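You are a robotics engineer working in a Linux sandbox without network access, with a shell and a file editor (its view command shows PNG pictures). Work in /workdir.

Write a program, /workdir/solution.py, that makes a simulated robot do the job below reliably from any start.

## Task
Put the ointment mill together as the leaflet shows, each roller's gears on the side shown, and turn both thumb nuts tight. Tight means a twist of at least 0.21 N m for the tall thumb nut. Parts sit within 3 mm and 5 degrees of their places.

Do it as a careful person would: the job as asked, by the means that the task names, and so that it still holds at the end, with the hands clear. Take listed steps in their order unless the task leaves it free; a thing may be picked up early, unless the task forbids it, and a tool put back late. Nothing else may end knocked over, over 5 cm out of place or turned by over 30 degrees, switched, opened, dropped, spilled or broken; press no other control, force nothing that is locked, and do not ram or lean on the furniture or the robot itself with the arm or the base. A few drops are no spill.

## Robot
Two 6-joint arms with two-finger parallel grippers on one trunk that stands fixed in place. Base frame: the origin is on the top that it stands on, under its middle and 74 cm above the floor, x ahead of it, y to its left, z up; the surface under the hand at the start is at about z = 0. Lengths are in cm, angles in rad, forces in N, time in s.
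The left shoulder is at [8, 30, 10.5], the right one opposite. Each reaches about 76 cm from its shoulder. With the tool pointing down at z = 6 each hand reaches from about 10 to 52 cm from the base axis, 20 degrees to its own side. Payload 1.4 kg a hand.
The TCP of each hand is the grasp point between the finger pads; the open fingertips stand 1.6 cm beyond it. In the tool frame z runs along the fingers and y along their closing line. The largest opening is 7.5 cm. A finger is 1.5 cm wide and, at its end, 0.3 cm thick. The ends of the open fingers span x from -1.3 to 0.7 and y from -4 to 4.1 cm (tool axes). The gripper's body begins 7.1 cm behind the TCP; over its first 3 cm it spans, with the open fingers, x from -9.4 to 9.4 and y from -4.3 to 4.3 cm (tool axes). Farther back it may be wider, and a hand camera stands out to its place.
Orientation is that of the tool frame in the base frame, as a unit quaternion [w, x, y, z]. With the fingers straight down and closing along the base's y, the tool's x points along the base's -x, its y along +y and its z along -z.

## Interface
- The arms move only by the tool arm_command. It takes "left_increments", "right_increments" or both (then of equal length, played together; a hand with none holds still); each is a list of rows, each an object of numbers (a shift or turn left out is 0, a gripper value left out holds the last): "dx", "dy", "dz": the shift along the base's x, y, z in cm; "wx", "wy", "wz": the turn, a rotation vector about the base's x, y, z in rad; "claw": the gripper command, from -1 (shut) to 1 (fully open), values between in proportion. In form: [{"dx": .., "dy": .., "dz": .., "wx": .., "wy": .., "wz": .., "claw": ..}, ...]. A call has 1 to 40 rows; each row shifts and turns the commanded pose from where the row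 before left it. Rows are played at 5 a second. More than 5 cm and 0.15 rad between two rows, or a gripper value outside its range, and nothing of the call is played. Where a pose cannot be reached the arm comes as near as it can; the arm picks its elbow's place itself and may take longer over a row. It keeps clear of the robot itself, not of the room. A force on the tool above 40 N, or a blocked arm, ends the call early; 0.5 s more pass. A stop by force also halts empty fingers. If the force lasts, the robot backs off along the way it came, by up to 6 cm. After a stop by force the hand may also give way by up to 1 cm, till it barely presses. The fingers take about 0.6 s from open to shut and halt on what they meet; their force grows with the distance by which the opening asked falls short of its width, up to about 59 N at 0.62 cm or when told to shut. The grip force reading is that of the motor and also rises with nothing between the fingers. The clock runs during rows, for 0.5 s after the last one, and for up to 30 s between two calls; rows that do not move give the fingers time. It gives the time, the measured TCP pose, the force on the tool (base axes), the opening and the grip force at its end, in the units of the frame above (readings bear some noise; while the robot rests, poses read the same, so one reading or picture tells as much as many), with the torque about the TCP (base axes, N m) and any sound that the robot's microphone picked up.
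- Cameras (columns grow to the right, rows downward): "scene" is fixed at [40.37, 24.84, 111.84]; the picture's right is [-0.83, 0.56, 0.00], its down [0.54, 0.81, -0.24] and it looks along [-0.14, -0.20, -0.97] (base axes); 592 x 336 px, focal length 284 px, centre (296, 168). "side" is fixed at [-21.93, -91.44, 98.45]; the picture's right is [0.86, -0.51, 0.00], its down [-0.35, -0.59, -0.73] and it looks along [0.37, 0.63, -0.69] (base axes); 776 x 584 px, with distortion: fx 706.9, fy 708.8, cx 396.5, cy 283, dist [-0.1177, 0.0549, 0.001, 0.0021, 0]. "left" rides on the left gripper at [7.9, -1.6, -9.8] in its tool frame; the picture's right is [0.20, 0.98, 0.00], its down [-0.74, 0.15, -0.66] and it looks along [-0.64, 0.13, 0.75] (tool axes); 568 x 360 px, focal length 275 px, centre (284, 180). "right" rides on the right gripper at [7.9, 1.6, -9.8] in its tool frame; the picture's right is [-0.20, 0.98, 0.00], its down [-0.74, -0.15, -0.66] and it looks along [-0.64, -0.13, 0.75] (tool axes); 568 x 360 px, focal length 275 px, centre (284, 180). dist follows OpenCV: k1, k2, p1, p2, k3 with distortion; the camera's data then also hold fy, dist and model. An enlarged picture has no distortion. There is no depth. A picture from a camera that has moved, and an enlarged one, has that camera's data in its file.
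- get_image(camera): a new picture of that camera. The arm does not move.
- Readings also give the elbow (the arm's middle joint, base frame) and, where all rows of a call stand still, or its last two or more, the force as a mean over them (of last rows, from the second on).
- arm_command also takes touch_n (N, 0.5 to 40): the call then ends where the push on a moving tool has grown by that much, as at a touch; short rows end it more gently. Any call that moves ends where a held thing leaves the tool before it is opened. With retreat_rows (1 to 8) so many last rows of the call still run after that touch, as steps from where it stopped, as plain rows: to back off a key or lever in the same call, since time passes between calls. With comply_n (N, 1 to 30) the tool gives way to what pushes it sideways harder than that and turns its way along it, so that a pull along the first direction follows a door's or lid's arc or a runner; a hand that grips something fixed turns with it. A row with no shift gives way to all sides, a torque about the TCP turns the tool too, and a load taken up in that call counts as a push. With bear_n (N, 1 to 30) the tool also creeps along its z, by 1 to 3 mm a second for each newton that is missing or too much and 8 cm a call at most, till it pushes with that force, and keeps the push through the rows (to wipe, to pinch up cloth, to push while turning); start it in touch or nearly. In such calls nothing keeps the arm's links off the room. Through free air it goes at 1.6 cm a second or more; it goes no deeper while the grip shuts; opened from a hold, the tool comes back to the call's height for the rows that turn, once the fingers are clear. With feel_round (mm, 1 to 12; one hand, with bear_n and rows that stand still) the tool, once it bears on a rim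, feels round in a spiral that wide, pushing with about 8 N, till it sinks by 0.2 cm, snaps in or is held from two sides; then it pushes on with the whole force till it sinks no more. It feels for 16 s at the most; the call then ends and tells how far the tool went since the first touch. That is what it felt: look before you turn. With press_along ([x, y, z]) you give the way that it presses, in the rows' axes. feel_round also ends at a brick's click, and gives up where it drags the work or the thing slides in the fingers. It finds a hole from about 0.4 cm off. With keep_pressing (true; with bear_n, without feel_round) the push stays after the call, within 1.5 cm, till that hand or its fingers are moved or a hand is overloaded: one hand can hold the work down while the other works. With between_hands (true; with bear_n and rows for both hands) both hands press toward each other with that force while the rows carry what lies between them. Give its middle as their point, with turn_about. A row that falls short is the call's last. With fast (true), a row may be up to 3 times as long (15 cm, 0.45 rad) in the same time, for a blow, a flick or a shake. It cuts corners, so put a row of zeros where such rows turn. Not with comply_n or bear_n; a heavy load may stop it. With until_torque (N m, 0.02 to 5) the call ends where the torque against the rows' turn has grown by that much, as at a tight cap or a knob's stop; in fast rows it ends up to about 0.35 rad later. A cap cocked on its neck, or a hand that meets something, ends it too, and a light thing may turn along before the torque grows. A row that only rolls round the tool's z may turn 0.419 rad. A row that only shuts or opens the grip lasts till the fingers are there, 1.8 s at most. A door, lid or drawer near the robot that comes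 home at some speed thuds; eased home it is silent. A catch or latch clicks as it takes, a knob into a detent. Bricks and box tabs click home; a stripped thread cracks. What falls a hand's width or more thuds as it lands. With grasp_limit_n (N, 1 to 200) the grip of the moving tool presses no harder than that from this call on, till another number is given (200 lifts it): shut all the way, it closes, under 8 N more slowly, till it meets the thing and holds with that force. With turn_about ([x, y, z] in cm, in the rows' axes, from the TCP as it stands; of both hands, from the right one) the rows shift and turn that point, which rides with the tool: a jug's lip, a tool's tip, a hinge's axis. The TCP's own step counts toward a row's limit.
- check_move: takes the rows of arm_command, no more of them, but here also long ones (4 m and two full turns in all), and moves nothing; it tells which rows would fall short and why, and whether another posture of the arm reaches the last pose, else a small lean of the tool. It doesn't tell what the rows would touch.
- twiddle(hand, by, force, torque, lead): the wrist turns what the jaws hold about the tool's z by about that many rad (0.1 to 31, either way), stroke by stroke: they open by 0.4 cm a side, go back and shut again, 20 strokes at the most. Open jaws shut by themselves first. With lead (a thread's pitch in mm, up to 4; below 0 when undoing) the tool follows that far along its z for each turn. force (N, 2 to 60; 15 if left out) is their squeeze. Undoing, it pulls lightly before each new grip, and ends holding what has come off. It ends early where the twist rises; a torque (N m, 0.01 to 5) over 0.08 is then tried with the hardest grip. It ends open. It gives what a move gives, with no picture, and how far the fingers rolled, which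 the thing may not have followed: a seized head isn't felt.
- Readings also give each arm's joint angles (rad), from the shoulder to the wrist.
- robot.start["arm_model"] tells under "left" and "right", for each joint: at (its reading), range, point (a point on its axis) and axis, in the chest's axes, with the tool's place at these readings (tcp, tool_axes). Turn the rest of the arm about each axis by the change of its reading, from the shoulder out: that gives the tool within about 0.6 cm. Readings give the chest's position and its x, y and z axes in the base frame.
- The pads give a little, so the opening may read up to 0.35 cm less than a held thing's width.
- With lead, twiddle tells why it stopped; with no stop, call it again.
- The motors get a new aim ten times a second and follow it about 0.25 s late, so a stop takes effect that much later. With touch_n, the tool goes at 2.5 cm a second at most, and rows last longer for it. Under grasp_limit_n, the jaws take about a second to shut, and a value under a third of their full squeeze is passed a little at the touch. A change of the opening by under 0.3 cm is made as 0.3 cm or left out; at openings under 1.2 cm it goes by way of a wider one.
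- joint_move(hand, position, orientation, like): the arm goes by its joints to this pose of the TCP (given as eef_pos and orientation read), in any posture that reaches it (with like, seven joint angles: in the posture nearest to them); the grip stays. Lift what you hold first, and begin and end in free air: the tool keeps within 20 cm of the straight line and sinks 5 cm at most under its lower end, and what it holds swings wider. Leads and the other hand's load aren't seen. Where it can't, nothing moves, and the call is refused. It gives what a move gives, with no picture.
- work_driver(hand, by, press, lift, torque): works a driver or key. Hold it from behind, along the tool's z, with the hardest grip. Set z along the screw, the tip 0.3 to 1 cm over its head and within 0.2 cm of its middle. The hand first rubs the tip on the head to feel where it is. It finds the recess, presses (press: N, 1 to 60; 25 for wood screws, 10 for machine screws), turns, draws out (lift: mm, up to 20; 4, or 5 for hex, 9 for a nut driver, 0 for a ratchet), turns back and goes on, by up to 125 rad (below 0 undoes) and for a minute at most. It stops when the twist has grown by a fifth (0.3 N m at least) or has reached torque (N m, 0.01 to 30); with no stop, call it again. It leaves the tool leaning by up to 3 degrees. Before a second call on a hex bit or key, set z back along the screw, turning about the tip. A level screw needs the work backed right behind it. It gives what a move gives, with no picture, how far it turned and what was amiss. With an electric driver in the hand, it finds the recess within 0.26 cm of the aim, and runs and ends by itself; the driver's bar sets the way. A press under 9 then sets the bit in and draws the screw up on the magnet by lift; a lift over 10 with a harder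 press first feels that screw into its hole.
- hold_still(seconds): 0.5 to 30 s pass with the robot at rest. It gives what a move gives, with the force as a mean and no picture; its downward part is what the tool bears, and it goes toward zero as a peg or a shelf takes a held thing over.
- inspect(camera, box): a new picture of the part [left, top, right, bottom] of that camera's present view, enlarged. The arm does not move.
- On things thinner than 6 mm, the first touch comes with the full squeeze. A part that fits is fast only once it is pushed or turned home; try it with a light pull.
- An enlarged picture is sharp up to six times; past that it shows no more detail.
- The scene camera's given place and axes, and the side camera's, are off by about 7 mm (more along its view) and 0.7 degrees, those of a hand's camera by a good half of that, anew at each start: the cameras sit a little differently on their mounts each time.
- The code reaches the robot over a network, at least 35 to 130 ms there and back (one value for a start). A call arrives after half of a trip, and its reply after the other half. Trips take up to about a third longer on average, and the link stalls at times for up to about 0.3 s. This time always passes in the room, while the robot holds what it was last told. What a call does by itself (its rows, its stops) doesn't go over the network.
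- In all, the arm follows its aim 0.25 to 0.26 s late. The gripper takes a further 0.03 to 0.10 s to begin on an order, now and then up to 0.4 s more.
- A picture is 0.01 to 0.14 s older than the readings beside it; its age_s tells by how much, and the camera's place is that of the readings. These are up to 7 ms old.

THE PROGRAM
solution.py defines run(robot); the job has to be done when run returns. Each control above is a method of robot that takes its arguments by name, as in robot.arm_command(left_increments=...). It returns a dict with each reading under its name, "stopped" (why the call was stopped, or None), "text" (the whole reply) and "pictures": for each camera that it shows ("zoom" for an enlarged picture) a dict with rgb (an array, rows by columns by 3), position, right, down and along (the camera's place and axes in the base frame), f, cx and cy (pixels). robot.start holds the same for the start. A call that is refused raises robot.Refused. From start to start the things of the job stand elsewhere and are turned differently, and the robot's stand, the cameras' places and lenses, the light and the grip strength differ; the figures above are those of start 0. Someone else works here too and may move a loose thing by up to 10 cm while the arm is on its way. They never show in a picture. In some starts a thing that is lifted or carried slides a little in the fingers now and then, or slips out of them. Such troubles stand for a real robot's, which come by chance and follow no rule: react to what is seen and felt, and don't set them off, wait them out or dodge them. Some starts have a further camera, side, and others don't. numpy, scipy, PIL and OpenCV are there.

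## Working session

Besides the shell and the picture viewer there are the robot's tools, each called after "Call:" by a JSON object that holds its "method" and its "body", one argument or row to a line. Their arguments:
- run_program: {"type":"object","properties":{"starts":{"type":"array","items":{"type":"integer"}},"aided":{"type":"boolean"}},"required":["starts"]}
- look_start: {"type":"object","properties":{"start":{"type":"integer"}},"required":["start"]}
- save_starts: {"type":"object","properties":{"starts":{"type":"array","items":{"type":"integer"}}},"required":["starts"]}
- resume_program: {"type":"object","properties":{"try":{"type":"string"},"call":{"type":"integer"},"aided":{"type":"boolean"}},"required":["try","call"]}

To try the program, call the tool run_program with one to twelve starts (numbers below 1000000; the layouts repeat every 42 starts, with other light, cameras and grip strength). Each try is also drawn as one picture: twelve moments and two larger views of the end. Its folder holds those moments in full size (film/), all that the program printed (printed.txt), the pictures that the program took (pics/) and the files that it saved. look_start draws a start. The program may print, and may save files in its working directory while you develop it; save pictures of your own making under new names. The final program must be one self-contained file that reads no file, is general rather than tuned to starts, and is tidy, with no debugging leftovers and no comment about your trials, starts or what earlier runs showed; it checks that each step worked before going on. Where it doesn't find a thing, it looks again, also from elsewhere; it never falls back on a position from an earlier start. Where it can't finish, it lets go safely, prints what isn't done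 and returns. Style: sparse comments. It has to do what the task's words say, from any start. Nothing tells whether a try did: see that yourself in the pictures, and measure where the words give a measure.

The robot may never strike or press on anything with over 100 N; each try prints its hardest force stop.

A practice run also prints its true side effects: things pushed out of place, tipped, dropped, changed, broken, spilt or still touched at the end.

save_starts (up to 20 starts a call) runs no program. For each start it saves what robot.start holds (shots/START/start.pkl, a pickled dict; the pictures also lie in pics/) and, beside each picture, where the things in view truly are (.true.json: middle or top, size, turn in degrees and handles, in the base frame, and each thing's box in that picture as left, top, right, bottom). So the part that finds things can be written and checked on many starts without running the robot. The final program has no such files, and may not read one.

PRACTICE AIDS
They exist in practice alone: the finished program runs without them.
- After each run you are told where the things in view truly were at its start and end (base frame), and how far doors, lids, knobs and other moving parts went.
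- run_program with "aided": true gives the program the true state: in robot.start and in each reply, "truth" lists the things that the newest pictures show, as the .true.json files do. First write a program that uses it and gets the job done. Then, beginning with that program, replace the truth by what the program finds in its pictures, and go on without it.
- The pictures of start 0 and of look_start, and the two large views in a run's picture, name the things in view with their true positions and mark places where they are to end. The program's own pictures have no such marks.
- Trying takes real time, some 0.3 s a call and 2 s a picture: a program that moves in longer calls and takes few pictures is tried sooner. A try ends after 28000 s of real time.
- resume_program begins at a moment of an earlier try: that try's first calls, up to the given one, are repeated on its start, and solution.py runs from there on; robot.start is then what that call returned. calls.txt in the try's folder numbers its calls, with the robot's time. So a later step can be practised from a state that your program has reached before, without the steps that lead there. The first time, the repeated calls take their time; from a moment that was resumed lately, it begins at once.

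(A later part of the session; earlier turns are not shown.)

```bash
cd /workdir && cat src/g_job.py; cat dev/x2.py; cat mk.sh sm lg
```

```text
# ---------------------------------------------------------------- the job

class Seat:
    """A part's place on the frame. It is brought to `approach` and lined up by its key points over the gate: the
    height at which it meets the frame, and the one under which it has surely gone in."""

    def __init__(self, kind, T, approach, gate, keys, tolerance, slide=0.0):
        self.kind, self.T, self.approach, self.gate = kind, T, np.array(approach), gate
        self.keys, self.tolerance, self.slide = np.array(keys), np.array(tolerance), slide


SEATS = [Seat(PAN, shift(2.45, 0, FLOOR), (-0.8, 0, 12.4), (8.5, 7.5), [(-6, 0, 0), (6, 0, 0)], (0.25, 0.17), slide=0.8),
         *(Seat(kind, shift(x, 0, AXLE) @ rz(-PI / 2), (0, 0, 8.3), (3.5, 2.6), [(-6.2, 0, 0), (6.2, 0, 0)], (0.15, 0.15))
           for kind, x in zip(ROLLERS, SLOTS)),
         *(Seat(BAR, shift(SLOTS[1], STUD_Y * s, WALL_TOP - 2.4), (0, 0, 6), (2.8, 2.0), [(2.1, 0, 2.4), (-1, 0, 2.4)], (0.12, 0.12))
           for s in BOTH),
         Seat(HOPPER, shift(STUD_X, 0, 10.7), (0, 0, 4.5), (1.6, 1.1), [(0, STUD_Y * s, 2) for s in BOTH], (0.12, 0.12)),
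         *(Seat(NUT, shift(STUD_X, STUD_Y * s, 13.7), (0, 0, 3), (0.6, 0.3), [(0, 0, 0)], (0.1, 0.1)) for s in BOTH),
         Seat(CHUTE, shift(-6.95, 0, FLOOR), (-1, 0, 4), (1.5, 0.9), [(-0.4, 6.4 * s, 0) for s in BOTH], (0.13, 0.13))]
LIFT = np.array([0, 0, 4.5])
NUT_START, NUT_HOME, TIGHT = 13.7, 13.1, 0.4


def withdrawn(tool, distance=5.0):
    """The tool drawn back and up, in the plane of the fingers."""
    way = unit((tool[..., 2, :3] - EZ) * (1, 0, 1))
    return tool @ shift(*np.moveaxis(way * distance, -1, 0))


class Job(Bench):
    def __init__(self, robot):
        super().__init__(robot)
        self.tried, self.placed = {}, {}

    # ------------------------------------------------------------ choosing hands and grips

    def strain(self, arm, tools, straight, reserve):
        """How awkward these tool poses are, with a straight lift from them; endless where out of reach."""
        q = arm.ik(np.array([tools, shift(z=straight) @ tools]))
        left = arm.reserve(q).min(0)
        across = np.maximum(-arm.side * q[0, ..., 0] - 0.9, 0)
        cost = 0.15 / (0.1 + abs(left)) + 0.3 * q[0, ..., 4] ** 2 + 2 * (1 + tools[..., 2, 2]) + across * (arm.side * tools[..., 1, 3] < 0)
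        return np.where(left > reserve, cost, np.inf)

    def grips(self, arm, thing, T, straight=1.0, reserve=0.03, cants=(0,)):
        """For each grip of the thing at T: its least cost over the thing's symmetries and the fingers' cants,
        and the poses of the thing and of the tool that have it."""
        kind = thing.kind
        poses, cants = np.tile(T @ kind.turns, (len(cants), 1, 1)), np.repeat(cants, len(kind.turns))[:, None]
        tools = poses[:, None] @ kind.grips @ about((0, 0, 1), rx(cants))
        costs = self.strain(arm, tools, straight, reserve) + 6 * abs(cants) + 0.1 * norm(kind.grips[:, :2, 3], axis=1)
        costs[apply(tools @ inv(kind.grips), kind.model.corners)[..., 2].min(-1) < -0.9] = np.inf
        for i, column in enumerate(costs.T):
            for fit in np.array_split(np.argsort(column)[:np.isfinite(column).sum()], [1, 6]):
                if len(fit) and np.argmin(column) in fit:
                    way = [tools[fit, i], withdrawn(tools[fit, i], 2), withdrawn(tools[fit, i]), shift(*LIFT / 2) @ tools[fit, i]]
                    q = arm.reach(np.array(way))
                    room = self.clearance(arm, q.reshape(-1, 6), kind.width + kind.slack, thing).reshape(4, -1).min(0)
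                    column[fit] += np.where((room > 0) & (arm.reserve(q).min(0) > -0.01), 0.3 / (0.3 + abs(room)) - 1, np.inf)
        best = costs.argmin(0)
        return costs.min(0) + 1, poses[best], tools[best, range(len(best))]

    def spots(self, thing):
        """Poses on bare table at which the thing could be set down."""
        P = np.c_[rng.uniform((11, -55), (55, 55), (2500, 2)), np.zeros(2500)]
        size = norm((thing.model.hi - thing.model.lo)[:2]) / 2
        edge = cv2.distanceTransform(np.uint8(self.plan.table & self.plan.seen), cv2.DIST_L2, 3) * Plan.CELL
        P = P[self.plan.at(edge, self.plan.project(P)) > size]
        for model, T in [(t.model, t.T) for t in self.standing(thing)] + [(KEEP_OUT, np.eye(4))]:
            P = P[model.distance(apply(inv(T), P + 0.5 * EZ), 20) > size + 2.5]
        return shift(*P[:500].T) @ rz(rng.uniform(-PI, PI, len(P[:500]))) @ thing.kind.rests[0]

    def next_move(self, thing, seat):
        """The arm, its grip and the place to bring the thing to: its seat, or a spot to take it up from anew."""
        def both(*where, **options):
            return map(np.array, zip(*(self.grips(arm, thing, *where, **options) for arm in self.arms)))

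        take, sources, tools = both(thing.T, cants=(0,) if thing.kind in (*ROLLERS, NUT) else (0, 0.2, -0.2, 0.38, -0.38))
        give, goals, _ = both(self.frame.T @ seat.T, seat.gate[0] + 0.8, 0.05)
        tried = self.tried.setdefault(seat, np.zeros(take.shape))
        take += 0.5 * tried + 0.3 * tried.sum(1, keepdims=True)
        costs, final = take + give, np.isfinite(take + give).any()
        if not final and np.isfinite(take).any():
            spots = self.spots(thing)
            there = np.stack([self.strain(arm, spots[:, None] @ thing.kind.grips, 1, 0.14) for arm in self.arms], 1)
            far = 0.01 * (norm(spots[:, :2, 3] - thing.T[:2, 3], axis=1) + 2 * norm(spots[:, :2, 3] - self.frame.T[:2, 3], axis=1))
            for n, s in enumerate(np.argsort((take + there).min((1, 2)) + (there + give).min((1, 2)).clip(0, 50) + far)[:30]):
                here, poses, _ = both(spots[s], 1, 0.12)
                via = take + here + min((here + give).min(), 50) + far[s]
                if via.min() < costs.min():
                    costs, goals = via, poses
                if costs.min() < 50 and n > 2:
                    break
        if not np.isfinite(costs).any():
            raise Trouble(f"no hand can bring the {thing.kind.name} from where it lies")
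        best = np.unravel_index(costs.argmin(), costs.shape)
        thing.T = sources[best]
        tried[best] += 1
        return self.arms[best[0]], inv(thing.T) @ tools[best], goals[best], final

    # ------------------------------------------------------------ taking and setting down

    def widest(self, arm, thing, grip):
        """How far the fingers have room to open round the thing."""
        q = arm.reach(np.array([withdrawn(thing.T @ grip, distance) for distance in (0, 2, 5)]))
        openings = np.linspace(min(thing.kind.width + 3.6, FULL_OPENING), thing.kind.width + thing.kind.slack, 3)
        return next((opening for opening in openings if self.clearance(arm, q, opening, thing).min() > 0.2), openings[-1])

    def pick(self, arm, thing, grip, reach):
        kind = thing.kind
        self.travel(arm, arm.reach(withdrawn(thing.T @ grip)))
        arm.claw(self.widest(arm, thing, grip))
        if not self.locate(arm, thing, reach):
            return False
        arm.line(withdrawn(thing.T @ grip, 3))
        self.locate(arm, thing, 1)
        arm.line(withdrawn(thing.T @ grip, 0.15))
        self.locate(arm, thing, 0.6)
        arm.trim(thing.T @ grip, [(0, 0, TIP)], (0.18, 0.18, 0.13))
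        arm.claw(0)
        if not arm.holds(kind):
            arm.claw(kind.width + kind.slack)
            arm.line(withdrawn(arm.tool))
            raise Trouble(f"the fingers missed the {kind.name}")
        square = min(kind.grips, key=lambda option: norm(option - grip))
        self.known = [other for other in self.known if other is not thing]
        arm.load, arm.hold = thing, inv(square @ nudge(gap(thing.T @ square, arm.tool) * (1, 0, 1, 0, 1, 0)))
        self.lift(arm)
        if not self.inspect_load(arm, self.look(arm)):
            raise Trouble(f"the {kind.name} sits wrongly in the fingers")
        return True

    def lift(self, arm):
        """Raises the load straight up, off the table or out of the frame."""
        corners = apply(inv(self.frame.T) @ arm.tool @ arm.hold, arm.load.model.corners)
        inside = abs(corners.mean(0)[:2] - (SLOTS[1], 0)).max() < 7
        rise = max(LIFT[2], inside * (WALL_TOP + 1.5 - corners[:, 2].min()))
        if corners[:, 2].min() < STUD_TOP + 1:
            arm.line(shift(z=rise) @ arm.tool)

    def let_go(self, arm):
        thing = arm.load
        thing.T, arm.load = arm.tool @ arm.hold, None
        arm.claw(thing.kind.width + thing.kind.slack)
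        arm.line(withdrawn(arm.tool))

    def need_room(self, arm, T):
        q = arm.reach(T @ inv(arm.hold))
        if self.clearance(arm, q[None])[0] < -0.4 or norm(gap(arm.fk(q) @ arm.hold, T)[3:]) > 0.1:
            raise Trouble(f"the {arm.load.kind.name} has slid too far in the fingers")

    def put_down(self, arm, T):
        thing = arm.load
        self.travel(arm, arm.reach(shift(*LIFT) @ T @ inv(arm.hold)))
        self.inspect_load(arm, self.look(arm))
        self.need_room(arm, T)
        arm.line(shift(z=-0.3) @ T @ inv(arm.hold), 0.6)
        self.let_go(arm)
        thing.T = T
        self.locate(arm, thing, 1.5)

    # ------------------------------------------------------------ fitting

    def sight(self, arm):
        view = self.look(arm)
        self.anchor(arm, view)
        self.inspect_load(arm, view)

    def line_up(self, arm, seat, T):
        """Brings the load over the pose T, so that the shoulder alone lowers it there and a little farther."""
        for _ in range(4):
            goal, keys = T @ inv(arm.hold), apply(arm.hold, seat.keys)
            hover = arm.fk(arm.reach(shift(z=-0.3) @ goal) - arm.lowering(0.9))
            if norm(apply(arm.tool, keys) - apply(hover, keys), axis=1).max() > 0.9:
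                arm.line(shift(z=0.2) @ hover)
            elif not arm.trim(hover, keys, (0.4, 0.4, 0.3)) + arm.trim(goal, keys, (*seat.tolerance, 0.2), coast=True):
                return
            self.sight(arm)

    def height(self, arm, seat, T):
        return (apply(arm.tool @ arm.hold, seat.keys) - apply(T, seat.keys))[:, 2].max()

    def work_down(self, arm, seat, T, level):
        """Jiggles the load toward T while it sinks, and tells whether it got under the level."""
        drift = np.zeros(6)
        for size, press in ((0.7, 0.022), (1.1, 0.024), (1.1, 0.03), (1.1, 0.035), (1.1, 0.035)):
            if self.height(arm, seat, T) < level:
                break
            before = arm.tool[2, 3]
            step = arm.steer(shift(z=self.height(arm, seat, T)) @ T @ inv(arm.hold), apply(arm.hold, seat.keys))
            drift += 0.7 * step * (size > 1)
            arm.jiggle(step + drift, press, size)
            self.sight(arm)
            if size > 1 and arm.tool[2, 3] > before - 0.1:
                break
        return self.height(arm, seat, T) < level

    def enter(self, arm, seat, T):
        """Gets the load through the gate, trying anew a little to the side where it stays caught."""
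        top, through = seat.gate
        for attempt in range(8):
            self.need_room(arm, T)
            aside = shift(*0.9 * np.sqrt(attempt) * seat.tolerance * (np.cos(2.4 * attempt), np.sin(2.4 * attempt))) @ T
            self.line_up(arm, seat, shift(z=top) @ aside)
            arm.dip(self.height(arm, seat, T) - top + 0.7)
            self.sight(arm)
            if through < self.height(arm, seat, T) < top - 0.25:
                arm.dip(self.height(arm, seat, T) - through + 0.5)
                self.sight(arm)
            if self.work_down(arm, seat, aside, through):
                return
            arm.dip(self.height(arm, seat, T) - top - 0.7)
            self.sight(arm)
        raise Trouble(f"the {seat.kind.name} does not go in")

    def fit_in(self, arm, seat, T):
        thing, short = arm.load, shift(-seat.slide) @ T
        self.travel(arm, arm.reach(shift(*seat.approach) @ T @ inv(arm.hold)))
        self.sight(arm)
        self.enter(arm, seat, short)
        arm.line(short @ inv(arm.hold), 0.5)
        self.sight(arm)
        self.work_down(arm, seat, short, 0.3)
        for beyond in (0.7, 1.3) if seat.slide else ():
            arm.line(shift(beyond, 0, 0.1) @ T @ inv(arm.hold), 0.3)
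            self.sight(arm)
            if (arm.tool @ arm.hold - T)[0, 3] > -0.2:
                break
        self.let_go(arm)
        self.check(arm, thing, seat, T)

    def check(self, arm, thing, seat, T):
        """Sees whether the part sits in its place, and in doubt looks again from elsewhere."""
        places = self.viewpoints(arm, apply(T, thing.model.middle), 19, 28)
        places = sorted(places, key=lambda q: -(arm.fk(q) @ arm.mount)[2, 3])[:12:4]
        sightings = []
        for place in [None, *places]:
            if place is not None:
                self.travel(arm, place)
            view = self.look(arm)
            self.anchor(arm, view)
            found = view.best_fit(thing.model, T, [0.3] * 3 + [0.05] * 3, self.covers(arm, thing), [T, thing.T])
            off = apply(found.T - T, seat.keys)
            if found.share > 0.35 and found.count > 25:
                sightings.append(found)
                thing.fitted = off[:, 2].max() < 0.38 and abs(off.mean(0)).max() < 0.6
                if thing.fitted or len(sightings) == 3:
                    break
        if not sightings:
            raise Trouble(f"the {thing.kind.name} is not in its place")
        thing.T = np.array(T if thing.fitted else sightings[-1].T)
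        self.known.append(thing)

    def bring(self, seat):
        for _ in range(5):
            loose = [t for t in self.things if t.kind is seat.kind and not t.fitted]
            if not loose:
                raise Trouble(f"no {seat.kind.name} is to be seen")
            thing = max(loose, key=lambda t: t in self.known)
            arm, grip, T, final = self.next_move(thing, seat)
            if not self.pick(arm, thing, grip, 3 if self.tried[seat].sum() < 3 else 4.5):
                continue
            if final:
                self.fit_in(arm, seat, T)
            else:
                self.put_down(arm, T)
            if thing.fitted:
                return thing
        raise Trouble(f"the {seat.kind.name} does not stay in its place")

    # ------------------------------------------------------------ screwing

    def stroke(self, arm, nut, grip):
        """The longest run of poses of the nut, turning clockwise, that the arm can follow with this grip."""
        poses = nut.T @ rz(-ALL_ROUND)
        q = arm.ik(np.array([poses, shift(z=1) @ poses]) @ grip)
        fine = (arm.reserve(q).min(0) > 0.03) & (self.clearance(arm, q[1], NUT.width + NUT.slack, nut) > 0.2)
        runs = [list(run) for good, run in itertools.groupby(np.tile(range(len(fine)), 2), fine.__getitem__) if good]
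        return poses[max(runs, key=len, default=[])]

    def regrip(self, arm, nut, grip, turns):
        """Goes back over the nut to where a stroke begins, and takes hold of it."""
        back = turns[abs(gap(turns @ grip, arm.tool)[:, 3:]).sum(1).argmin()::-1]
        arm.follow(arm.reach(np.array([*shift(z=1) @ back, shift(z=0.2) @ turns[0]]) @ grip))
        found = self.look(arm).best_fit(NUT.model, nut.T, [0.25] * 3 + [0.01] * 3, self.covers(arm, nut), [nut.T])
        if found.share > 0.45:
            off = (found.T - nut.T)[:3, 3]
            arm.correction = shift(*-0.4 * off[:2]) @ arm.correction
            turns[:, 2, 3] = nut.T[2, 3] = np.clip(nut.T[2, 3] + 0.6 * off[2], NUT_HOME + 0.1, NUT_START)
        arm.trim(turns[0] @ grip, [(0, 0, TIP)], (0.2, 0.2, 0.15))
        arm.claw(0, 40)
        if not arm.holds(NUT):
            nut.fitted = found.share > 0.45
            self.known = [thing for thing in self.known if thing is not nut or nut.fitted]
            raise Trouble("the fingers missed the thumb nut")

    def wrench(self, arm, nut):
        """Turns on in small steps with the hardest grip, and tells whether the nut withstood the full twist."""
        arm.claw(0)
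        path, twists = arm.reach(about(nut.T[:3, 3], rz(-np.arange(0.04, 0.6, 0.03))) @ arm.tool), []
        for q in path:
            arm.play([q - arm.offset + arm.sag(q)])
            twists.append(arm.moment[2])
            self.robot.get_image(camera=arm.name); log('WRENCH', np.round((arm.q - q) * 1e3), arm.moment, arm.force, arm.opening, _true(self, NUT, nut.T)[:30])
        arm.play([arm.read])
        return max(twists) > TIGHT

    def tighten(self, nut):
        grip = NUT.grips[PITCHES.index(-30)]
        turns, arm = max(((self.stroke(arm, nut, grip), arm) for arm in self.arms), key=lambda pair: len(pair[0]))
        self.travel(arm, arm.reach(withdrawn(turns[len(turns) // 2] @ grip)))
        arm.claw(NUT.width + NUT.slack)
        self.anchor(arm, self.look(arm))
        arm.line(shift(z=1) @ turns[len(turns) // 2] @ grip)
        stiff = tight = False
        for n in range(30):
            self.regrip(arm, nut, grip, turns)
            if stiff:
                stiff, tight = False, self.wrench(arm, nut)
            else:
                try:
                    arm.follow(arm.reach(about(nut.T[:3, 3], rz(-ALL_ROUND[1:len(turns)])) @ arm.tool), until_torque=0.24)
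                    stiff = arm.moment[2] > 0.2
                except Trouble:
                    stiff = True
                self.robot.get_image(camera=arm.name); log('STROKE', n, stiff, arm.moment, arm.force, _true(self, NUT, nut.T)[:70])
            arm.claw(NUT.width + NUT.slack)
            if tight:
                return arm.line(withdrawn(arm.tool))
        raise Trouble("the thumb nut does not get tight")

    # ------------------------------------------------------------ the whole

    def free_hand(self, arm):
        """Sets down whatever the hand holds and draws it back."""
        if arm.load and arm.holds(arm.load.kind):
            self.lift(arm)
            spots, grip = self.spots(arm.load), inv(arm.hold)
            costs = self.strain(arm, spots @ grip, LIFT[2], 0.05) + 0.03 * norm(spots[:, :2, 3] - self.frame.T[:2, 3], axis=1)
            spots = spots[np.argsort(costs)[:min(60, np.isfinite(costs).sum())]]
            room = np.min([self.clearance(arm, arm.reach(withdrawn(spots @ grip, back))) for back in (0, 5)], axis=0)
            return self.put_down(arm, spots[np.argmax(room > min(0.4, room.max() - 0.05))])
        arm.load = None
        if arm.tool[2, 3] < 22:
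            arm.claw(arm.opening + 1.5)
            arm.line(withdrawn(arm.tool, 3))

    def prepare(self):
        for arm in self.arms:
            arm.jump(np.r_[arm.q[0], STANCES[0, 1:]])
        self.survey(thorough=True)
        if not self.frame:
            raise Trouble("the frame is not to be seen")
        self.calibrate()

    def install(self, seat):
        if seat not in self.placed or not self.placed[seat].fitted:
            self.placed[seat] = self.bring(seat)
        if seat.kind is NUT:
            self.tighten(self.placed[seat])

    def persist(self, step, *arguments):
        """Does a step, and after any trouble clears the hands, looks the table over and tries again."""
        for attempt in itertools.count():
            try:
                if attempt:
                    for arm in self.arms:
                        self.free_hand(arm)
                    self.survey(thorough=attempt > 1)
                return step(*arguments)
            except Exception:
                if attempt == 6:
                    raise


def run(robot):
    job, open_seats = Job(robot), list(SEATS)
    try:
        job.persist(job.prepare)
        while open_seats:
            job.persist(job.install, open_seats[0])
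            del open_seats[0]
        print("The mill is put together and both thumb nuts are tight.")
    except Exception as trouble:
        print(f"Gave up: {trouble}. Not done: {', '.join(seat.kind.name for seat in open_seats)}.")
    for step, arm in itertools.product((job.free_hand, job.stand), job.arms):
        with contextlib.suppress(Trouble, robot.Refused):
            step(arm)
def main(robot,b):
    if b is None:
        b=Job(robot); b.done=CFG.get('first',0); b.persist(b.prepare)
    for seat in SEATS[b.done:]:
        b.tried.clear(); b.placed.clear(); b.arms[0].rest(); checkpoint(b,b.done)
        b.persist(b.install,seat)
        b.done+=1
    for arm in b.arms: b.stand(arm)
    log('DONE')
#!/bin/bash
cd /workdir; cat src/*.py dev/harness.py dev/$1.py > solution.py; python3 -m py_compile solution.py
#!/bin/bash
# summary of a run
for d in /workdir/runs/$(printf %03d $1)_start${2:-*}; do echo "== ${d##*/}"; grep -E "${P:-TROUBLE|STOPPED|EXC|PRINT|KEY|CHECK .*False}" $d/log.txt | cut -c1-${W:-130} | head -${N:-12}; done
#!/bin/bash
# lg RUN START [from-regex] [grep -v regex]
sed -n "/${3:-CHECKPOINT 0}/,\$p" /workdir/runs/$(printf %03d $1)_start$2{,_*}/log.txt 2>/dev/null | grep -Ev "${4:-ZZZ}" | sed 's/ frame \[[^]]*\] -90//; s/ myaw / y/' | cut -c1-${W:-140}
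```

```bash
cd /workdir && cat dev/harness.py
```

```text
# ================================================================ dev harness
import pickle as _pk, time as _tm, os as _os, glob as _gl, json as _js, traceback as _tb
np.set_printoptions(precision=2,suppress=True,linewidth=200)
_L=open('log.txt','w'); _S=dict(clock=0,calls=0,n=0,truth={},wr=[],bench=None)
CFG=globals().get('CFG',{})
def log(*a): _L.write(f"{_S['clock']:.0f}#{_S['calls']} "+' '.join(' '.join(map(str,a)).split()).replace('[ ','[')+'\n'); _L.flush()
_print=print
def print(*a): log('PRINT',*a); _print(*a)
class _Proxy:
    def __init__(s,r): s._r=r; s.start=r.start; s.Refused=r.Refused
    def __getattr__(s,k):
        f=getattr(s._r,k)
        def g(**kw):
            r=f(**kw); _S['calls']+=1; _S['clock']=r.get('clock',_S['clock']); _S['reply']=r
            if r.get('truth'): _S['truth']=r['truth']
            if r.get('stopped'): log('STOPPED',r['stopped'])
            for key in r:
                if key not in('stopped','text','taken','truth','pictures','clock') and not key.startswith(('left_','right_','chest')) and not key.startswith('stop'): log('KEY',key,r[key])
            return r
        return g
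def _wrap(cls,name):
    def deco(f):
        old=getattr(cls,name,None)
        if old: setattr(cls,name,lambda s,*a,**k:f(old,s,*a,**k))
    return deco
def _name(model): return next((k.name for k in (FRAME,RACK,LEAFLET,*LOOSE) if k.model is model),'?')
def _dots(im,view,model,T,covers,k=1,good=(0,255,0)):
    P,uv,n=view.edges(model,T,covers)
    if len(P)<1: return 0
    o,w=view.steps(uv,n,3); ok=((abs(o)<1.2)&(w>.3)).any(1)
    for q,g in zip(uv,ok): cv2.circle(im,tuple(int(v) for v in (q*k-.5)*16),12,good if g else (0,0,255),-1,cv2.LINE_AA,4)
    return len(P)
def _fit(old,s,model,prior,spread,covers=(),*a,**k):
    _S['depth']=_S.get('depth',0)+1
    try: T,share,_=found=old(s,model,prior,spread,covers,*a,**k)
    finally: _S['depth']-=1
    if type(s) is View and not _S['depth']:
        if not hasattr(s,'im'): _S['n']+=1; s.no=_S['n']; s.fits=[]; s.im=((cv2.resize(s.rgb[...,::-1],None,fx=1.5,fy=1.5,interpolation=cv2.INTER_CUBIC)/255)**.7*255).astype(np.uint8)
        n=_dots(s.im,s,model,T,covers,1.5,(0,255,0) if model is FRAME.model else (255,255,0)); cv2.imwrite(f'v{s.no:03d}.jpg',s.im[::-1,::-1])
        m=shift(*apply(prior,model.middle)); d=gap(m,T@inv(prior)@m); kind=next((k for k in LOOSE if k.model is model),None)
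        log(f'  fit v{s.no} {_name(model)} q{share*100:.0f} n{n}',f'p{s.painted(kind,T,covers)*100:.0f}' if kind else '',d[:3],np.round(d[3:]*1e3).astype(int))
        if hasattr(s,'info'):
            C=inv(s.camera); s.fits.append(dict(name=_name(model),prior=C@prior,T=C@T,share=share,covers=[(_name(m),C@X,g) for m,X,g in covers]))
            _pk.dump(dict(s.info,fits=s.fits,png=cv2.imencode('.png',s.rgb)[1],camera=s.camera,colour=s.table_colour),open(f'v{s.no:03d}.pkl','wb'))
    return found
_wrap(View,'fit')(_fit); _wrap(View,'best_fit')(_fit)
@_wrap(Bench,'look')
def _f(old,s,arm,*a,**k):
    v=old(s,arm,*a,**k); v.info=dict(side=arm.side,opening=arm.opening,mount=arm.mount,read=arm.read,truth=_S['truth'],frame=s.frame.T,load=arm.load and arm.load.kind.name); return v
@_wrap(Arm,'trim')
def _f(old,s,goal,points,*a,**k):
    e=lambda:(apply(s.tool,points)-apply(goal,points)).mean(0); e0=e(); n=old(s,goal,points,*a,**k); log('  trim',k,e0,'->',e(),n); return n
@_wrap(Arm,'follow')
def _f(old,s,path,*a,**k):
    old(s,path,*a,**k); log('  follow',s.name[0],len(path),s.tool[:3,3].round(1),'err',(s.tool-s.fk(path[-1]))[:3,3],np.round((s.q-path[-1])*1e3).astype(int),'w',s.opening)
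@_wrap(Arm,'play')
def _f(old,s,aims,*a,**k):
    import sys; b=s.read; a0=s.aim; who=sys._getframe(2).f_code.co_name; loc=sys._getframe(2).f_locals
    try: return old(s,aims,*a,**k)
    finally: _S['wr'].append(dict(t=_S['clock'],arm=s.name,who=who,before=b,aim0=a0,aims=np.array(aims)[-12:],after=s.read,sag=s.sag(s.q),F=s.force,M=s.moment,load=s.load and s.load.kind.name,w=s.load and s.load.kind.weight,hold=s.hold,step=loc.get('step')))
def _yaw(T): return np.degrees(np.arctan2(T[1,0],T[0,0]))
def _cmp(b):
    out=[]
    for t in b.things:
        key={'red roller':'red g','yellow roller':'yellow','green roller':'green'}.get(t.kind.name,t.kind.name)
        tr=[u for u in b.robot.start.get('truth',[]) if key in u['name']]; c=apply(t.T,t.model.middle)
        if tr: u=min(tr,key=lambda u:norm(c-u['centre'])); out.append(f"{key}{(c-u['centre'])[:2].round(1)}{(_yaw(t.T)-u['yaw']+45)%90-45:.0f}")
        else: out.append(f'{key}@{c[:2].round(1)}{_yaw(t.T):.0f}')
    return ' '.join(out)
@_wrap(Bench,'identify')
def _f(old,s,plan,*a,**k):
    t0=_tm.process_time(); r=old(s,plan,*a,**k); im=plan.rgb[...,::-1].copy(); _S['n']+=1
    _pk.dump((plan.eye,cv2.imencode('.png',plan.rgb)[1],np.packbits(plan.seen),plan.table_colour),open(f"plan{_S['n']:03d}.pkl",'wb'))
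    for t in s.things: _dots(im,plan,t.model,t.T,())
    cv2.imwrite(f"v{_S['n']:03d}.jpg",im); log('identify v%d'%_S['n'],f'{_tm.process_time()-t0:.0f}s missing',[k.name for k in r],_cmp(s)); return r
@_wrap(Bench,'route')
def _f(old,s,*a,**k):
    t0=_tm.process_time()
    try: return old(s,*a,**k)
    finally:
        if _tm.process_time()-t0>1: log('  route time',round(_tm.process_time()-t0,1))
@_wrap(Bench,'calibrate')
def _f(old,s):
    m=[a.mount for a in s.arms]; old(s)
    for a,x in zip(s.arms,m): log('calib',np.round(a.offset*1e3),gap(x,a.mount)*[1,1,1,1e3,1e3,1e3])
    log(_cmp(s))
def _key(kind): return {'red roller':'red g','yellow roller':'yellow','green roller':'green'}.get(kind.name,kind.name)
def _true(b,kind,T):
    """truth of the thing (relative to the frame) and the error of T against it"""
    tr=[u for u in _S['truth'] if _key(kind) in u['name']]; fr=[u for u in [*_S['truth'],*b.robot.start.get('truth',[])] if 'frame' in u['name']]
    if not tr or not fr: return ''
    c=apply(T,kind.model.middle)-b.frame.T[:3,3]; o=np.array(fr[0]['centre'])*(1,1,0); u=min(tr,key=lambda u:norm(c+o-u['centre']))
    return f"TRUE {(u['centre']-o).round(1)} yaw {u['yaw']:.0f} tilt {u.get('tilt')} mine-true {(c+o-u['centre']).round(1)} myaw {_yaw(T):.0f} frame {fr[0]['centre'][:2]} {fr[0]['yaw']:.0f}"
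@_wrap(Job,'next_move')
def _f(old,s,thing,*a,**k):
    r=old(s,thing,*a,**k); log('MOVE',thing.kind.name,r[0].name,'grip',r[1][:3,3].round(1),r[1][:3,2],'from',thing.T[:3,3].round(1),'to',r[2][:3,3].round(1),r[3]); return r
@_wrap(Job,'grips')
def _f(old,s,arm,thing,*a,**k):
    r=old(s,arm,thing,*a,**k)
    if len(a)<3 or a[2]<.1: log('  grips',arm.name,np.flatnonzero(np.isfinite(r[0]))[:12])
    return r
@_wrap(Bench,'inspect_load')
def _f(old,s,arm,*a,**k):
    r=old(s,arm,*a,**k); log('  load',(inv(s.frame.T)@arm.tool@arm.hold)[:3,3],_true(s,arm.load.kind,arm.tool@arm.hold),'F',arm.force.round(0)); return r
@_wrap(Job,'check')
def _f(old,s,arm,thing,*a,**k):
    n=_S['n']
    try: return old(s,arm,thing,*a,**k)
    finally: log('CHECK',thing.kind.name,thing.fitted,'looks',_S['n']-n,_true(s,thing.kind,thing.T))
@_wrap(Arm,'claw')
def _f(old,s,*a,**k):
    T=s.tool; old(s,*a,**k); log('  claw',a,s.opening,(s.tool-T)[:3,3])
@_wrap(Arm,'dip')
def _f(old,s,d,*a,**k):
    T=s.tool; old(s,d,*a,**k); log('  dip',round(d,2),(s.tool-T)[:3,3])
@_wrap(Arm,'jiggle')
def _f(old,s,m,*a,**k):
    T=s.tool; old(s,m,*a,**k); log('  jiggle',np.round(a,2),(s.tool-T)[:3,3],np.round(m*1e3).astype(int))
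@_wrap(Job,'measure')
def _f(old,s,*a,**k): _S['found']=old(s,*a,**k); return _S['found']
def _exc(old,s,*a,**k):
    try: return old(s,*a,**k)
    except Trouble: raise
    except Exception: log('EXC',[f'{f.name}:{f.lineno}' for f in _tb.extract_tb(__import__('sys').exc_info()[2]) if f.name not in('_f','<lambda>','_exc')],_tb.format_exc().splitlines()[-1]); raise
for _n in('install','prepare','free_hand','survey'): _wrap(Job,_n)(_exc)
@_wrap(Plan,'refit')
def _f(old,s,model,T,reach,*a):
    r=old(s,model,T,reach,*a)
    if reach>1: log('FRAMEFIT',gap(T,r.T),r.share)
    return r
Trouble.__init__=lambda s,m:(Exception.__init__(s,m),log('TROUBLE',m))[0]
class _P(_pk.Pickler):
    def persistent_id(s,o):
        for k,v in _NAMED.items():
            if o is v: return k
        if isinstance(o,type) and globals().get(o.__name__) is o: return 'cls:'+o.__name__
class _U(_pk.Unpickler):
    def persistent_load(s,k): return globals()[k[4:]] if k.startswith('cls:') else _NAMED[k]
_NAMED={k:v for k,v in globals().items() if isinstance(v,Kind)}
_NAMED.update({k+'.m':v.model for k,v in list(_NAMED.items())})
def checkpoint(b,tag):
    keep={k:vars(b.plan).pop(k) for k in('colours','image','table') if k in vars(b.plan)}
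    _P(open(f"ck_{_S['clock']}.pkl",'wb')).dump((b,b.robot.start,_S['calls'],_S['n'],_S['reply'].get('left_eef_pos'),_S['reply'].get('right_eef_pos'))); vars(b.plan).update(keep)
    log('CHECKPOINT',tag,f'cpu {_tm.process_time():.0f}')
_run=globals().get('run')
def run(robot):
    r=_NAMED['robot']=_Proxy(robot); b=None
    if robot.start.get('clock',1)>0:
        c=robot.start['clock']
        for f in sorted(_gl.glob('/workdir/runs/*/ck_*.pkl'),key=lambda f:abs(float(f.split('ck_')[1][:-4])-c)):
            b,r.start,_S['calls'],_S['n'],pl,pr=_U(open(f,'rb')).load()
            if norm(np.r_[pl,pr]-np.r_[robot.start['left_eef_pos'],robot.start['right_eef_pos']])<.5: break
        log('resumed',f,c); _S['clock']=c; _S['reply']=robot.start
    try: main(r,b)
    except BaseException: log('EXC',[f'{f.name}:{f.lineno}' for f in _tb.extract_tb(__import__('sys').exc_info()[2]) if f.name not in('_f','<lambda>')],_tb.format_exc().splitlines()[-1]); _print(_tb.format_exc()[-100:])
    finally:
        _pk.dump(_S['wr'],open('wr.pkl','wb')); log('END cpu',round(_tm.process_time()),'rss',__import__('resource').getrusage(0).ru_maxrss//1000)
```

```bash
cd /workdir && cat src/d_view.py
```

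```text
# ---------------------------------------------------------------- pictures

Match = collections.namedtuple("Match", "T share count")


def camera_pose(picture):
    U, _, V = np.linalg.svd(np.array([picture[axis] for axis in ("right", "down", "along")]).T)
    return pose(U @ V, picture["position"])


def grown(mask, pixels):
    kernel = cv2.getStructuringElement(cv2.MORPH_ELLIPSE, (2 * pixels + 1,) * 2)
    return cv2.dilate(mask.astype(np.uint8), kernel) > 0


class View:
    """A picture with its pinhole camera. `covers` are the (model, pose, growth) of all that may stand in the way."""

    def __init__(self, rgb, camera, f, centre):
        self.rgb, self.camera, self.f, self.centre = np.ascontiguousarray(rgb), camera, f, np.array(centre)
        self.size = np.array(rgb.shape[1::-1])
        self.seen = np.ones(rgb.shape[:2], bool)
        self.table_colour = None

    @property
    def eye(self):
        return self.camera[:3, 3]

    def project(self, P):
        P = apply(inv(self.camera), P)
        return np.clip(P[..., :2] / np.maximum(P[..., 2:], 0.01) * self.f + self.centre, -2e4, 2e4)

    def ground(self, uv, z=0.0):
        """Where the rays of these pixels reach the height z."""
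        ray = np.insert((uv - self.centre) / self.f, 2, 1, axis=-1) @ self.camera[:3, :3].T
        return self.eye + ray * (z - self.eye[2]) / np.minimum(ray[..., 2:], -0.05)

    def at(self, image, uv):
        u, v = np.moveaxis(np.clip(uv, 0, self.size - 1).astype(int), -1, 0)
        return image[v, u]

    def shows(self, P, covers=()):
        uv = self.project(P)
        shown = ((uv > 3) & (uv < self.size - 3)).all(1) & self.at(self.seen, uv)
        for model, T, growth in covers:
            back = inv(T)
            shown[shown] = ~model.hides(apply(back, self.eye), apply(back, P[shown]), growth)
        return shown

    def silhouette(self, model, T, corner=(0, 0), size=None, scale=1.0):
        image = np.zeros((self.size if size is None else size)[::-1], np.uint8)
        for solid in model.solids:
            uv = (self.project(apply(T, solid.corners)) - corner) * scale - 0.5
            cv2.fillConvexPoly(image, cv2.convexHull(np.int32(uv * 8)), 1, shift=3)
        return image > 0

    def colours(self):
        """Masks of the colours, told by how they differ from the table's."""
        smooth = cv2.GaussianBlur(self.rgb.astype(np.float32), (0, 0), 1.2)
        r, g, b = np.moveaxis(np.log((smooth + 6) / np.float32(self.table_colour + 6)), -1, 0)
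        u, v, dark = r - g, b - g, r + g + b < -1.8
        bare = (np.hypot(u, v) < 0.075) & ~dark
        neutral = (np.hypot(u - 0.13, v - 0.09) < 0.12) & ~bare
        return dict(bare=bare, pale=neutral, black=neutral & dark, blue=(v - u > 0.13) & (v > 0.12),
                    yellow=(v < -0.25) & (u > 0.12), red=(u > 0.43) & (v > -0.25), green=u < -0.2)

    def image(self):
        """The picture in units of its own grain."""
        image = cv2.GaussianBlur(np.sqrt(self.rgb + np.float32(10)), (0, 0), 0.7)
        steps = norm(image[::4, 2::4] - image[::4, :-2:4], axis=2)[self.seen[::4, 2::4]]
        return image / max(float(np.percentile(steps, 40)), 0.06)

    def edges(self, model, T, covers=(), every=1):
        """The model's visible edge points, their pixels and their normals in the picture."""
        P, t = model.outline(apply(inv(T), self.eye), every)
        shown = self.shows(apply(T, P), covers)
        P, ahead = apply(T, P[shown]), apply(T, (P + 0.01 * t)[shown])
        uv = self.project(P)
        return P, uv, unit(self.project(ahead) - uv)[:, ::-1] * (1, -1)

    def steps(self, uv, normals, reach):
        """Offsets and weights of the steps in colour along the normals."""
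        s = np.arange(-reach - 2, reach + 3)
        lines = uv[:, None] + s[:, None] * normals[:, None] - 0.5
        profile = sum(cv2.remap(self.image, np.float32(lines + k * normals[:, None, ::-1] * (1, -1)), None, cv2.INTER_LINEAR,
                                borderMode=cv2.BORDER_REPLICATE) for k in (-2, 0, 2)) / 3
        rise = norm(profile[:, 2:] - profile[:, :-2], axis=2)
        a, b, c = rise[:, :-2], rise[:, 1:-1], rise[:, 2:]
        offsets = s[2:-2] + np.clip(0.5 * (a - c) / np.minimum(a - 2 * b + c, -1e-6), -0.5, 0.5)
        return offsets, ((b >= a) & (b > c)) * np.clip(1 - 1.3 / np.maximum(b, 1), 0, 1)

    def fit(self, model, prior, spread, covers=(), start=None, pivot=None, reaches=(10, 7, 4, 3, 3)):
        """Lays the model's edges on the picture's. The prior is off by about `spread`, in the pivot's axes.

        Gives the pose, the share of the visible edge points that were found, and their count."""
        pivot = shift(*apply(prior, model.middle)) if pivot is None else pivot
        T, share = prior if start is None else start, 0.0
        stiffness = np.diag(np.array(spread) ** -2.0)
        for reach in reaches:
            P, uv, normals = self.edges(model, T, covers)
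            if len(P) < 12:
                return Match(T, 0.0, len(P))
            offsets, strengths = self.steps(uv, normals, reach)
            moved = T @ inv(prior) @ pivot
            C = apply(inv(self.camera), P)
            slope = np.c_[normals, -(normals * C[:, :2]).sum(1) / C[:, 2]] * self.f / C[:, 2:] @ (inv(self.camera) @ moved)[:3, :3]
            J, d, pull = np.c_[slope, np.cross(apply(inv(moved), P), slope)], np.zeros(6), stiffness @ gap(moved, pivot)
            for width in reach * np.array([0.5, 0.4, 0.3, 0.3]):
                near = strengths * np.exp(-0.5 * ((offsets - (J @ d)[:, None]) / width) ** 2)
                best = near.argmax(1)[:, None]
                weights = near.max(1) / (2 * width) ** 2 * min(1, 200 / len(P))
                d = np.linalg.solve(J.T * weights @ J + stiffness,
                                    J.T * weights @ np.take_along_axis(offsets, best, 1)[:, 0] + pull)
            T = moved @ nudge(d) @ inv(moved) @ T
            share = (np.exp(-0.5 * (offsets - (J @ d)[:, None]) ** 2) * np.minimum(strengths / 0.6, 1)).max(1).sum() / (len(P) + 4)
        return Match(T, share, len(P))

    def best_fit(self, model, prior, spread, covers, starts, pivot=None):
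        """The best fit from these starts, and from others strewn round the best so far."""
        pivot = shift(*apply(prior, model.middle)) if pivot is None else pivot

        def merit(found):
            return found.share - 0.01 * ((gap(pivot, found.T @ inv(prior) @ pivot) / spread) ** 2).sum()

        best = max((self.fit(model, prior, spread, covers, start, pivot) for start in starts), key=merit)
        for d in rng.normal(0, np.minimum(np.multiply(spread, 0.6), [0.3] * 3 + [0.04] * 3), (5, 6)):
            start = pivot @ nudge(d) @ inv(pivot) @ best.T
            best = max(best, self.fit(model, prior, spread, covers, start, pivot, (7, 5, 4, 3, 3)), key=merit)
        return best

    def search(self, model, poses, reach, covers=()):
        """These poses, best first, each shifted across the picture by up to the reach to where its edges suit."""
        smooth = cv2.GaussianBlur(self.image, (0, 0), 2.2)
        gx, gy = cv2.Sobel(smooth, -1, 1, 0), cv2.Sobel(smooth, -1, 0, 1)
        xx, xy, yy = (gx * gx).sum(2), (gx * gy).sum(2), (gy * gy).sum(2)
        field = (xx - yy + 2j * xy) / (xx + yy + 30)
        found = [(-1.0, poses[0])]
        for T in poses:
            P, uv, normals = self.edges(model, T, covers, 1 + len(model.p) // 700)
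            if len(P) >= 12:
                per_cm = self.f / apply(inv(self.camera), P)[:, 2].mean()
                span = np.arange(-round(reach * per_cm / 3), round(reach * per_cm / 3) + 1) * 3
                moves = np.stack(np.meshgrid(span, span), -1).reshape(-1, 2)
                scores = (self.at(field, uv + moves[:, None]) @ (normals @ (1, -1j)) ** 2).real / len(P)
                move = self.camera[:3, :2] @ moves[scores.argmax()] / per_cm
                found.append((scores.max(), shift(*move) @ T))
        return [T for _, T in sorted(found, key=lambda pair: -pair[0])][:len(poses)]

    def painted(self, kind, T, covers=()):
        """The share of the thing's visible painted side that has its colour."""
        P = apply(T, kind.painted.surface)
        uv = self.project(P[self.shows(P, [*covers, (kind.model, T, 0)])])
        return (self.at(self.colours[kind.colour], uv).sum() + 3) / (len(uv) + 5)

    def hole(self, T, covers=()):
        """How plainly a bar at T shows its hole: below 0 where there is none, 0 where that cannot be seen."""
        line = apply(T, np.linspace((0.9, 0, 3.6), (3.3, 0, 3.6), 17))
        if not self.shows(line[5:12], covers).all():
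            return 0.0
        red = self.at(self.rgb[..., 0], self.project(line[self.shows(line, covers)])) + 5.0
        return np.log(np.median(red) / red.min()) - 0.12


class Plan(View):
    """Pictures from one place, laid out on the table's plane."""
    CELL, FLAT = 0.13, (2, 2, 0.01, 0.002, 0.002, 0.2)

    def __init__(self, eye):
        size = np.int32(np.array([156, 78]) / self.CELL)
        super().__init__(np.zeros((*size[::-1], 3), np.uint8), shift(*eye) @ rz(-PI / 2) @ rx(PI), eye[2] / self.CELL,
                         (np.array([78, 76]) - eye[1::-1]) / self.CELL)
        self.seen[:] = False

    def shade(self, parts, margin):
        return grown(np.any([self.seen & False] + [self.silhouette(model, T) for model, T, *_ in parts], axis=0), margin)

    def paste(self, view, wanted):
        corners = view.size * np.float32([(0.3, 0.3), (0.7, 0.3), (0.7, 0.7), (0.3, 0.7)])
        H = cv2.getPerspectiveTransform(np.float32(corners - 0.5), np.float32(self.project(view.ground(corners)) - 0.5))
        size = tuple(self.size.tolist())
        inside = wanted & (cv2.warpPerspective(np.uint8(view.seen) * 255, H, size) == 255)
        self.rgb[inside] = cv2.warpPerspective(view.rgb, H, size)[inside]
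        self.seen |= inside
        for stale in ("colours", "image", "table"):
            vars(self).pop(stale, None)

    def table(self):
        """The table's top, with all that stands on it."""
        _, labels, stats, _ = cv2.connectedComponentsWithStats(np.uint8(~grown(~(self.colours["bare"] & self.seen), 3)))
        large = np.r_[False, stats[1:, cv2.CC_STAT_AREA] > 3000]
        points = cv2.findNonZero(np.uint8(large[labels]))
        top = np.zeros(self.seen.shape, np.uint8)
        return top > 0 if points is None else cv2.fillConvexPoly(top, cv2.convexHull(points), 1) > 0

    def guesses(self, kind, taken):
        """Poses, best first, at which the thing's silhouette suits a patch of its colour."""
        free = self.seen & self.table & ~taken
        patches = np.uint8(self.colours[kind.colour] & free)
        _, labels, stats, centres = cv2.connectedComponentsWithStats(cv2.morphologyEx(patches, cv2.MORPH_OPEN, np.ones((3, 3))))
        layers = [(kind.painted, self.colours[kind.colour])] + [(kind.model, ~self.colours["bare"])] * (kind.painted is not kind.model)
        fields = [np.where(mask, np.float32(1), np.float32(-1)) * free for _, mask in layers]
        scale, found = min(1.0, 3.5 / kind.model.radius), []
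        half = np.full(2, int(kind.model.radius * 1.5 / self.CELL * scale))
        for rest, label in itertools.product(kind.rests, range(1, len(stats))):
            area, middle = stats[label, cv2.CC_STAT_AREA] * scale ** 2, apply(rest, kind.model.middle)
            place = self.ground(centres[label], middle[2])
            poses = shift(*place) @ rz(np.linspace(-0.3, 0.3, 13) if kind is LEAFLET else ALL_ROUND) @ shift(*-middle) @ rest
            corner = centres[label] - half / scale
            if area < 0.25 * self.silhouette(kind.painted, poses[0], corner, 2 * half, scale).sum():
                continue
            M = np.c_[np.eye(2) * scale, 2 * half - centres[label] * scale]
            windows = [cv2.warpAffine(field, M, tuple((4 * half).tolist())) for field in fields]
            turned = []
            for T in poses:
                shapes = [np.float32(self.silhouette(model, T, corner, 2 * half, scale)) for model, _ in layers]
                suits = sum(cv2.matchTemplate(w, s, cv2.TM_CCORR) / (s.sum() + 1) for w, s in zip(windows, shapes)) / len(layers)
                _, score, _, spot = cv2.minMaxLoc(suits)
                there = self.ground(centres[label] + (spot - half) / scale, middle[2])
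                turned.append((score - 0.5 * max(0, 1 - shapes[0].sum() / area), shift(*there - place) @ T))
            scores = np.array([score for score, _ in turned])
            peaks = np.flatnonzero(scores >= np.max([np.roll(scores, k) for k in range(-3, 4)], axis=0))
            found += [turned[i] for i in sorted(peaks, key=lambda i: -scores[i])[:4]]
        return sorted(found, key=lambda guess: -guess[0])

    def refit(self, model, T, reach, covers):
        turned = about(apply(T, model.middle), rz(np.linspace(-0.12, 0.12, 7) * reach ** 0.5)) @ T
        return self.best_fit(model, T, self.FLAT, covers, self.search(model, turned, reach, covers)[:3] + [T])

    def find(self, kind, taken, covers):
        """The pose of a thing of this kind that lies on the table, or None."""
        def merit(entry):
            suits, found = entry
            return suits + found.share + 0.3 * (kind in ROLLERS and found.share > 0.55)

        guesses = [(suits, T) for suits, T in self.guesses(kind, taken) if 6 < T[0, 3] < 68 or kind is LEAFLET]
        rough = sorted(((suits, self.fit(kind.model, T, self.FLAT, covers)) for suits, T in guesses[:12]), key=merit)
        fine = [(suits, self.refit(kind.model, found.T, 1, covers)) for suits, found in rough[-3:] if suits + found.share > 0.75]
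        fine = [entry for entry in fine if merit(entry) > 1.1 and (entry[1].share > 0.4 or kind is LEAFLET)]
        if fine:
            T = max(fine, key=merit)[1].T
            return max(T @ rz(HALVES), key=self.hole) if kind is BAR else T
```

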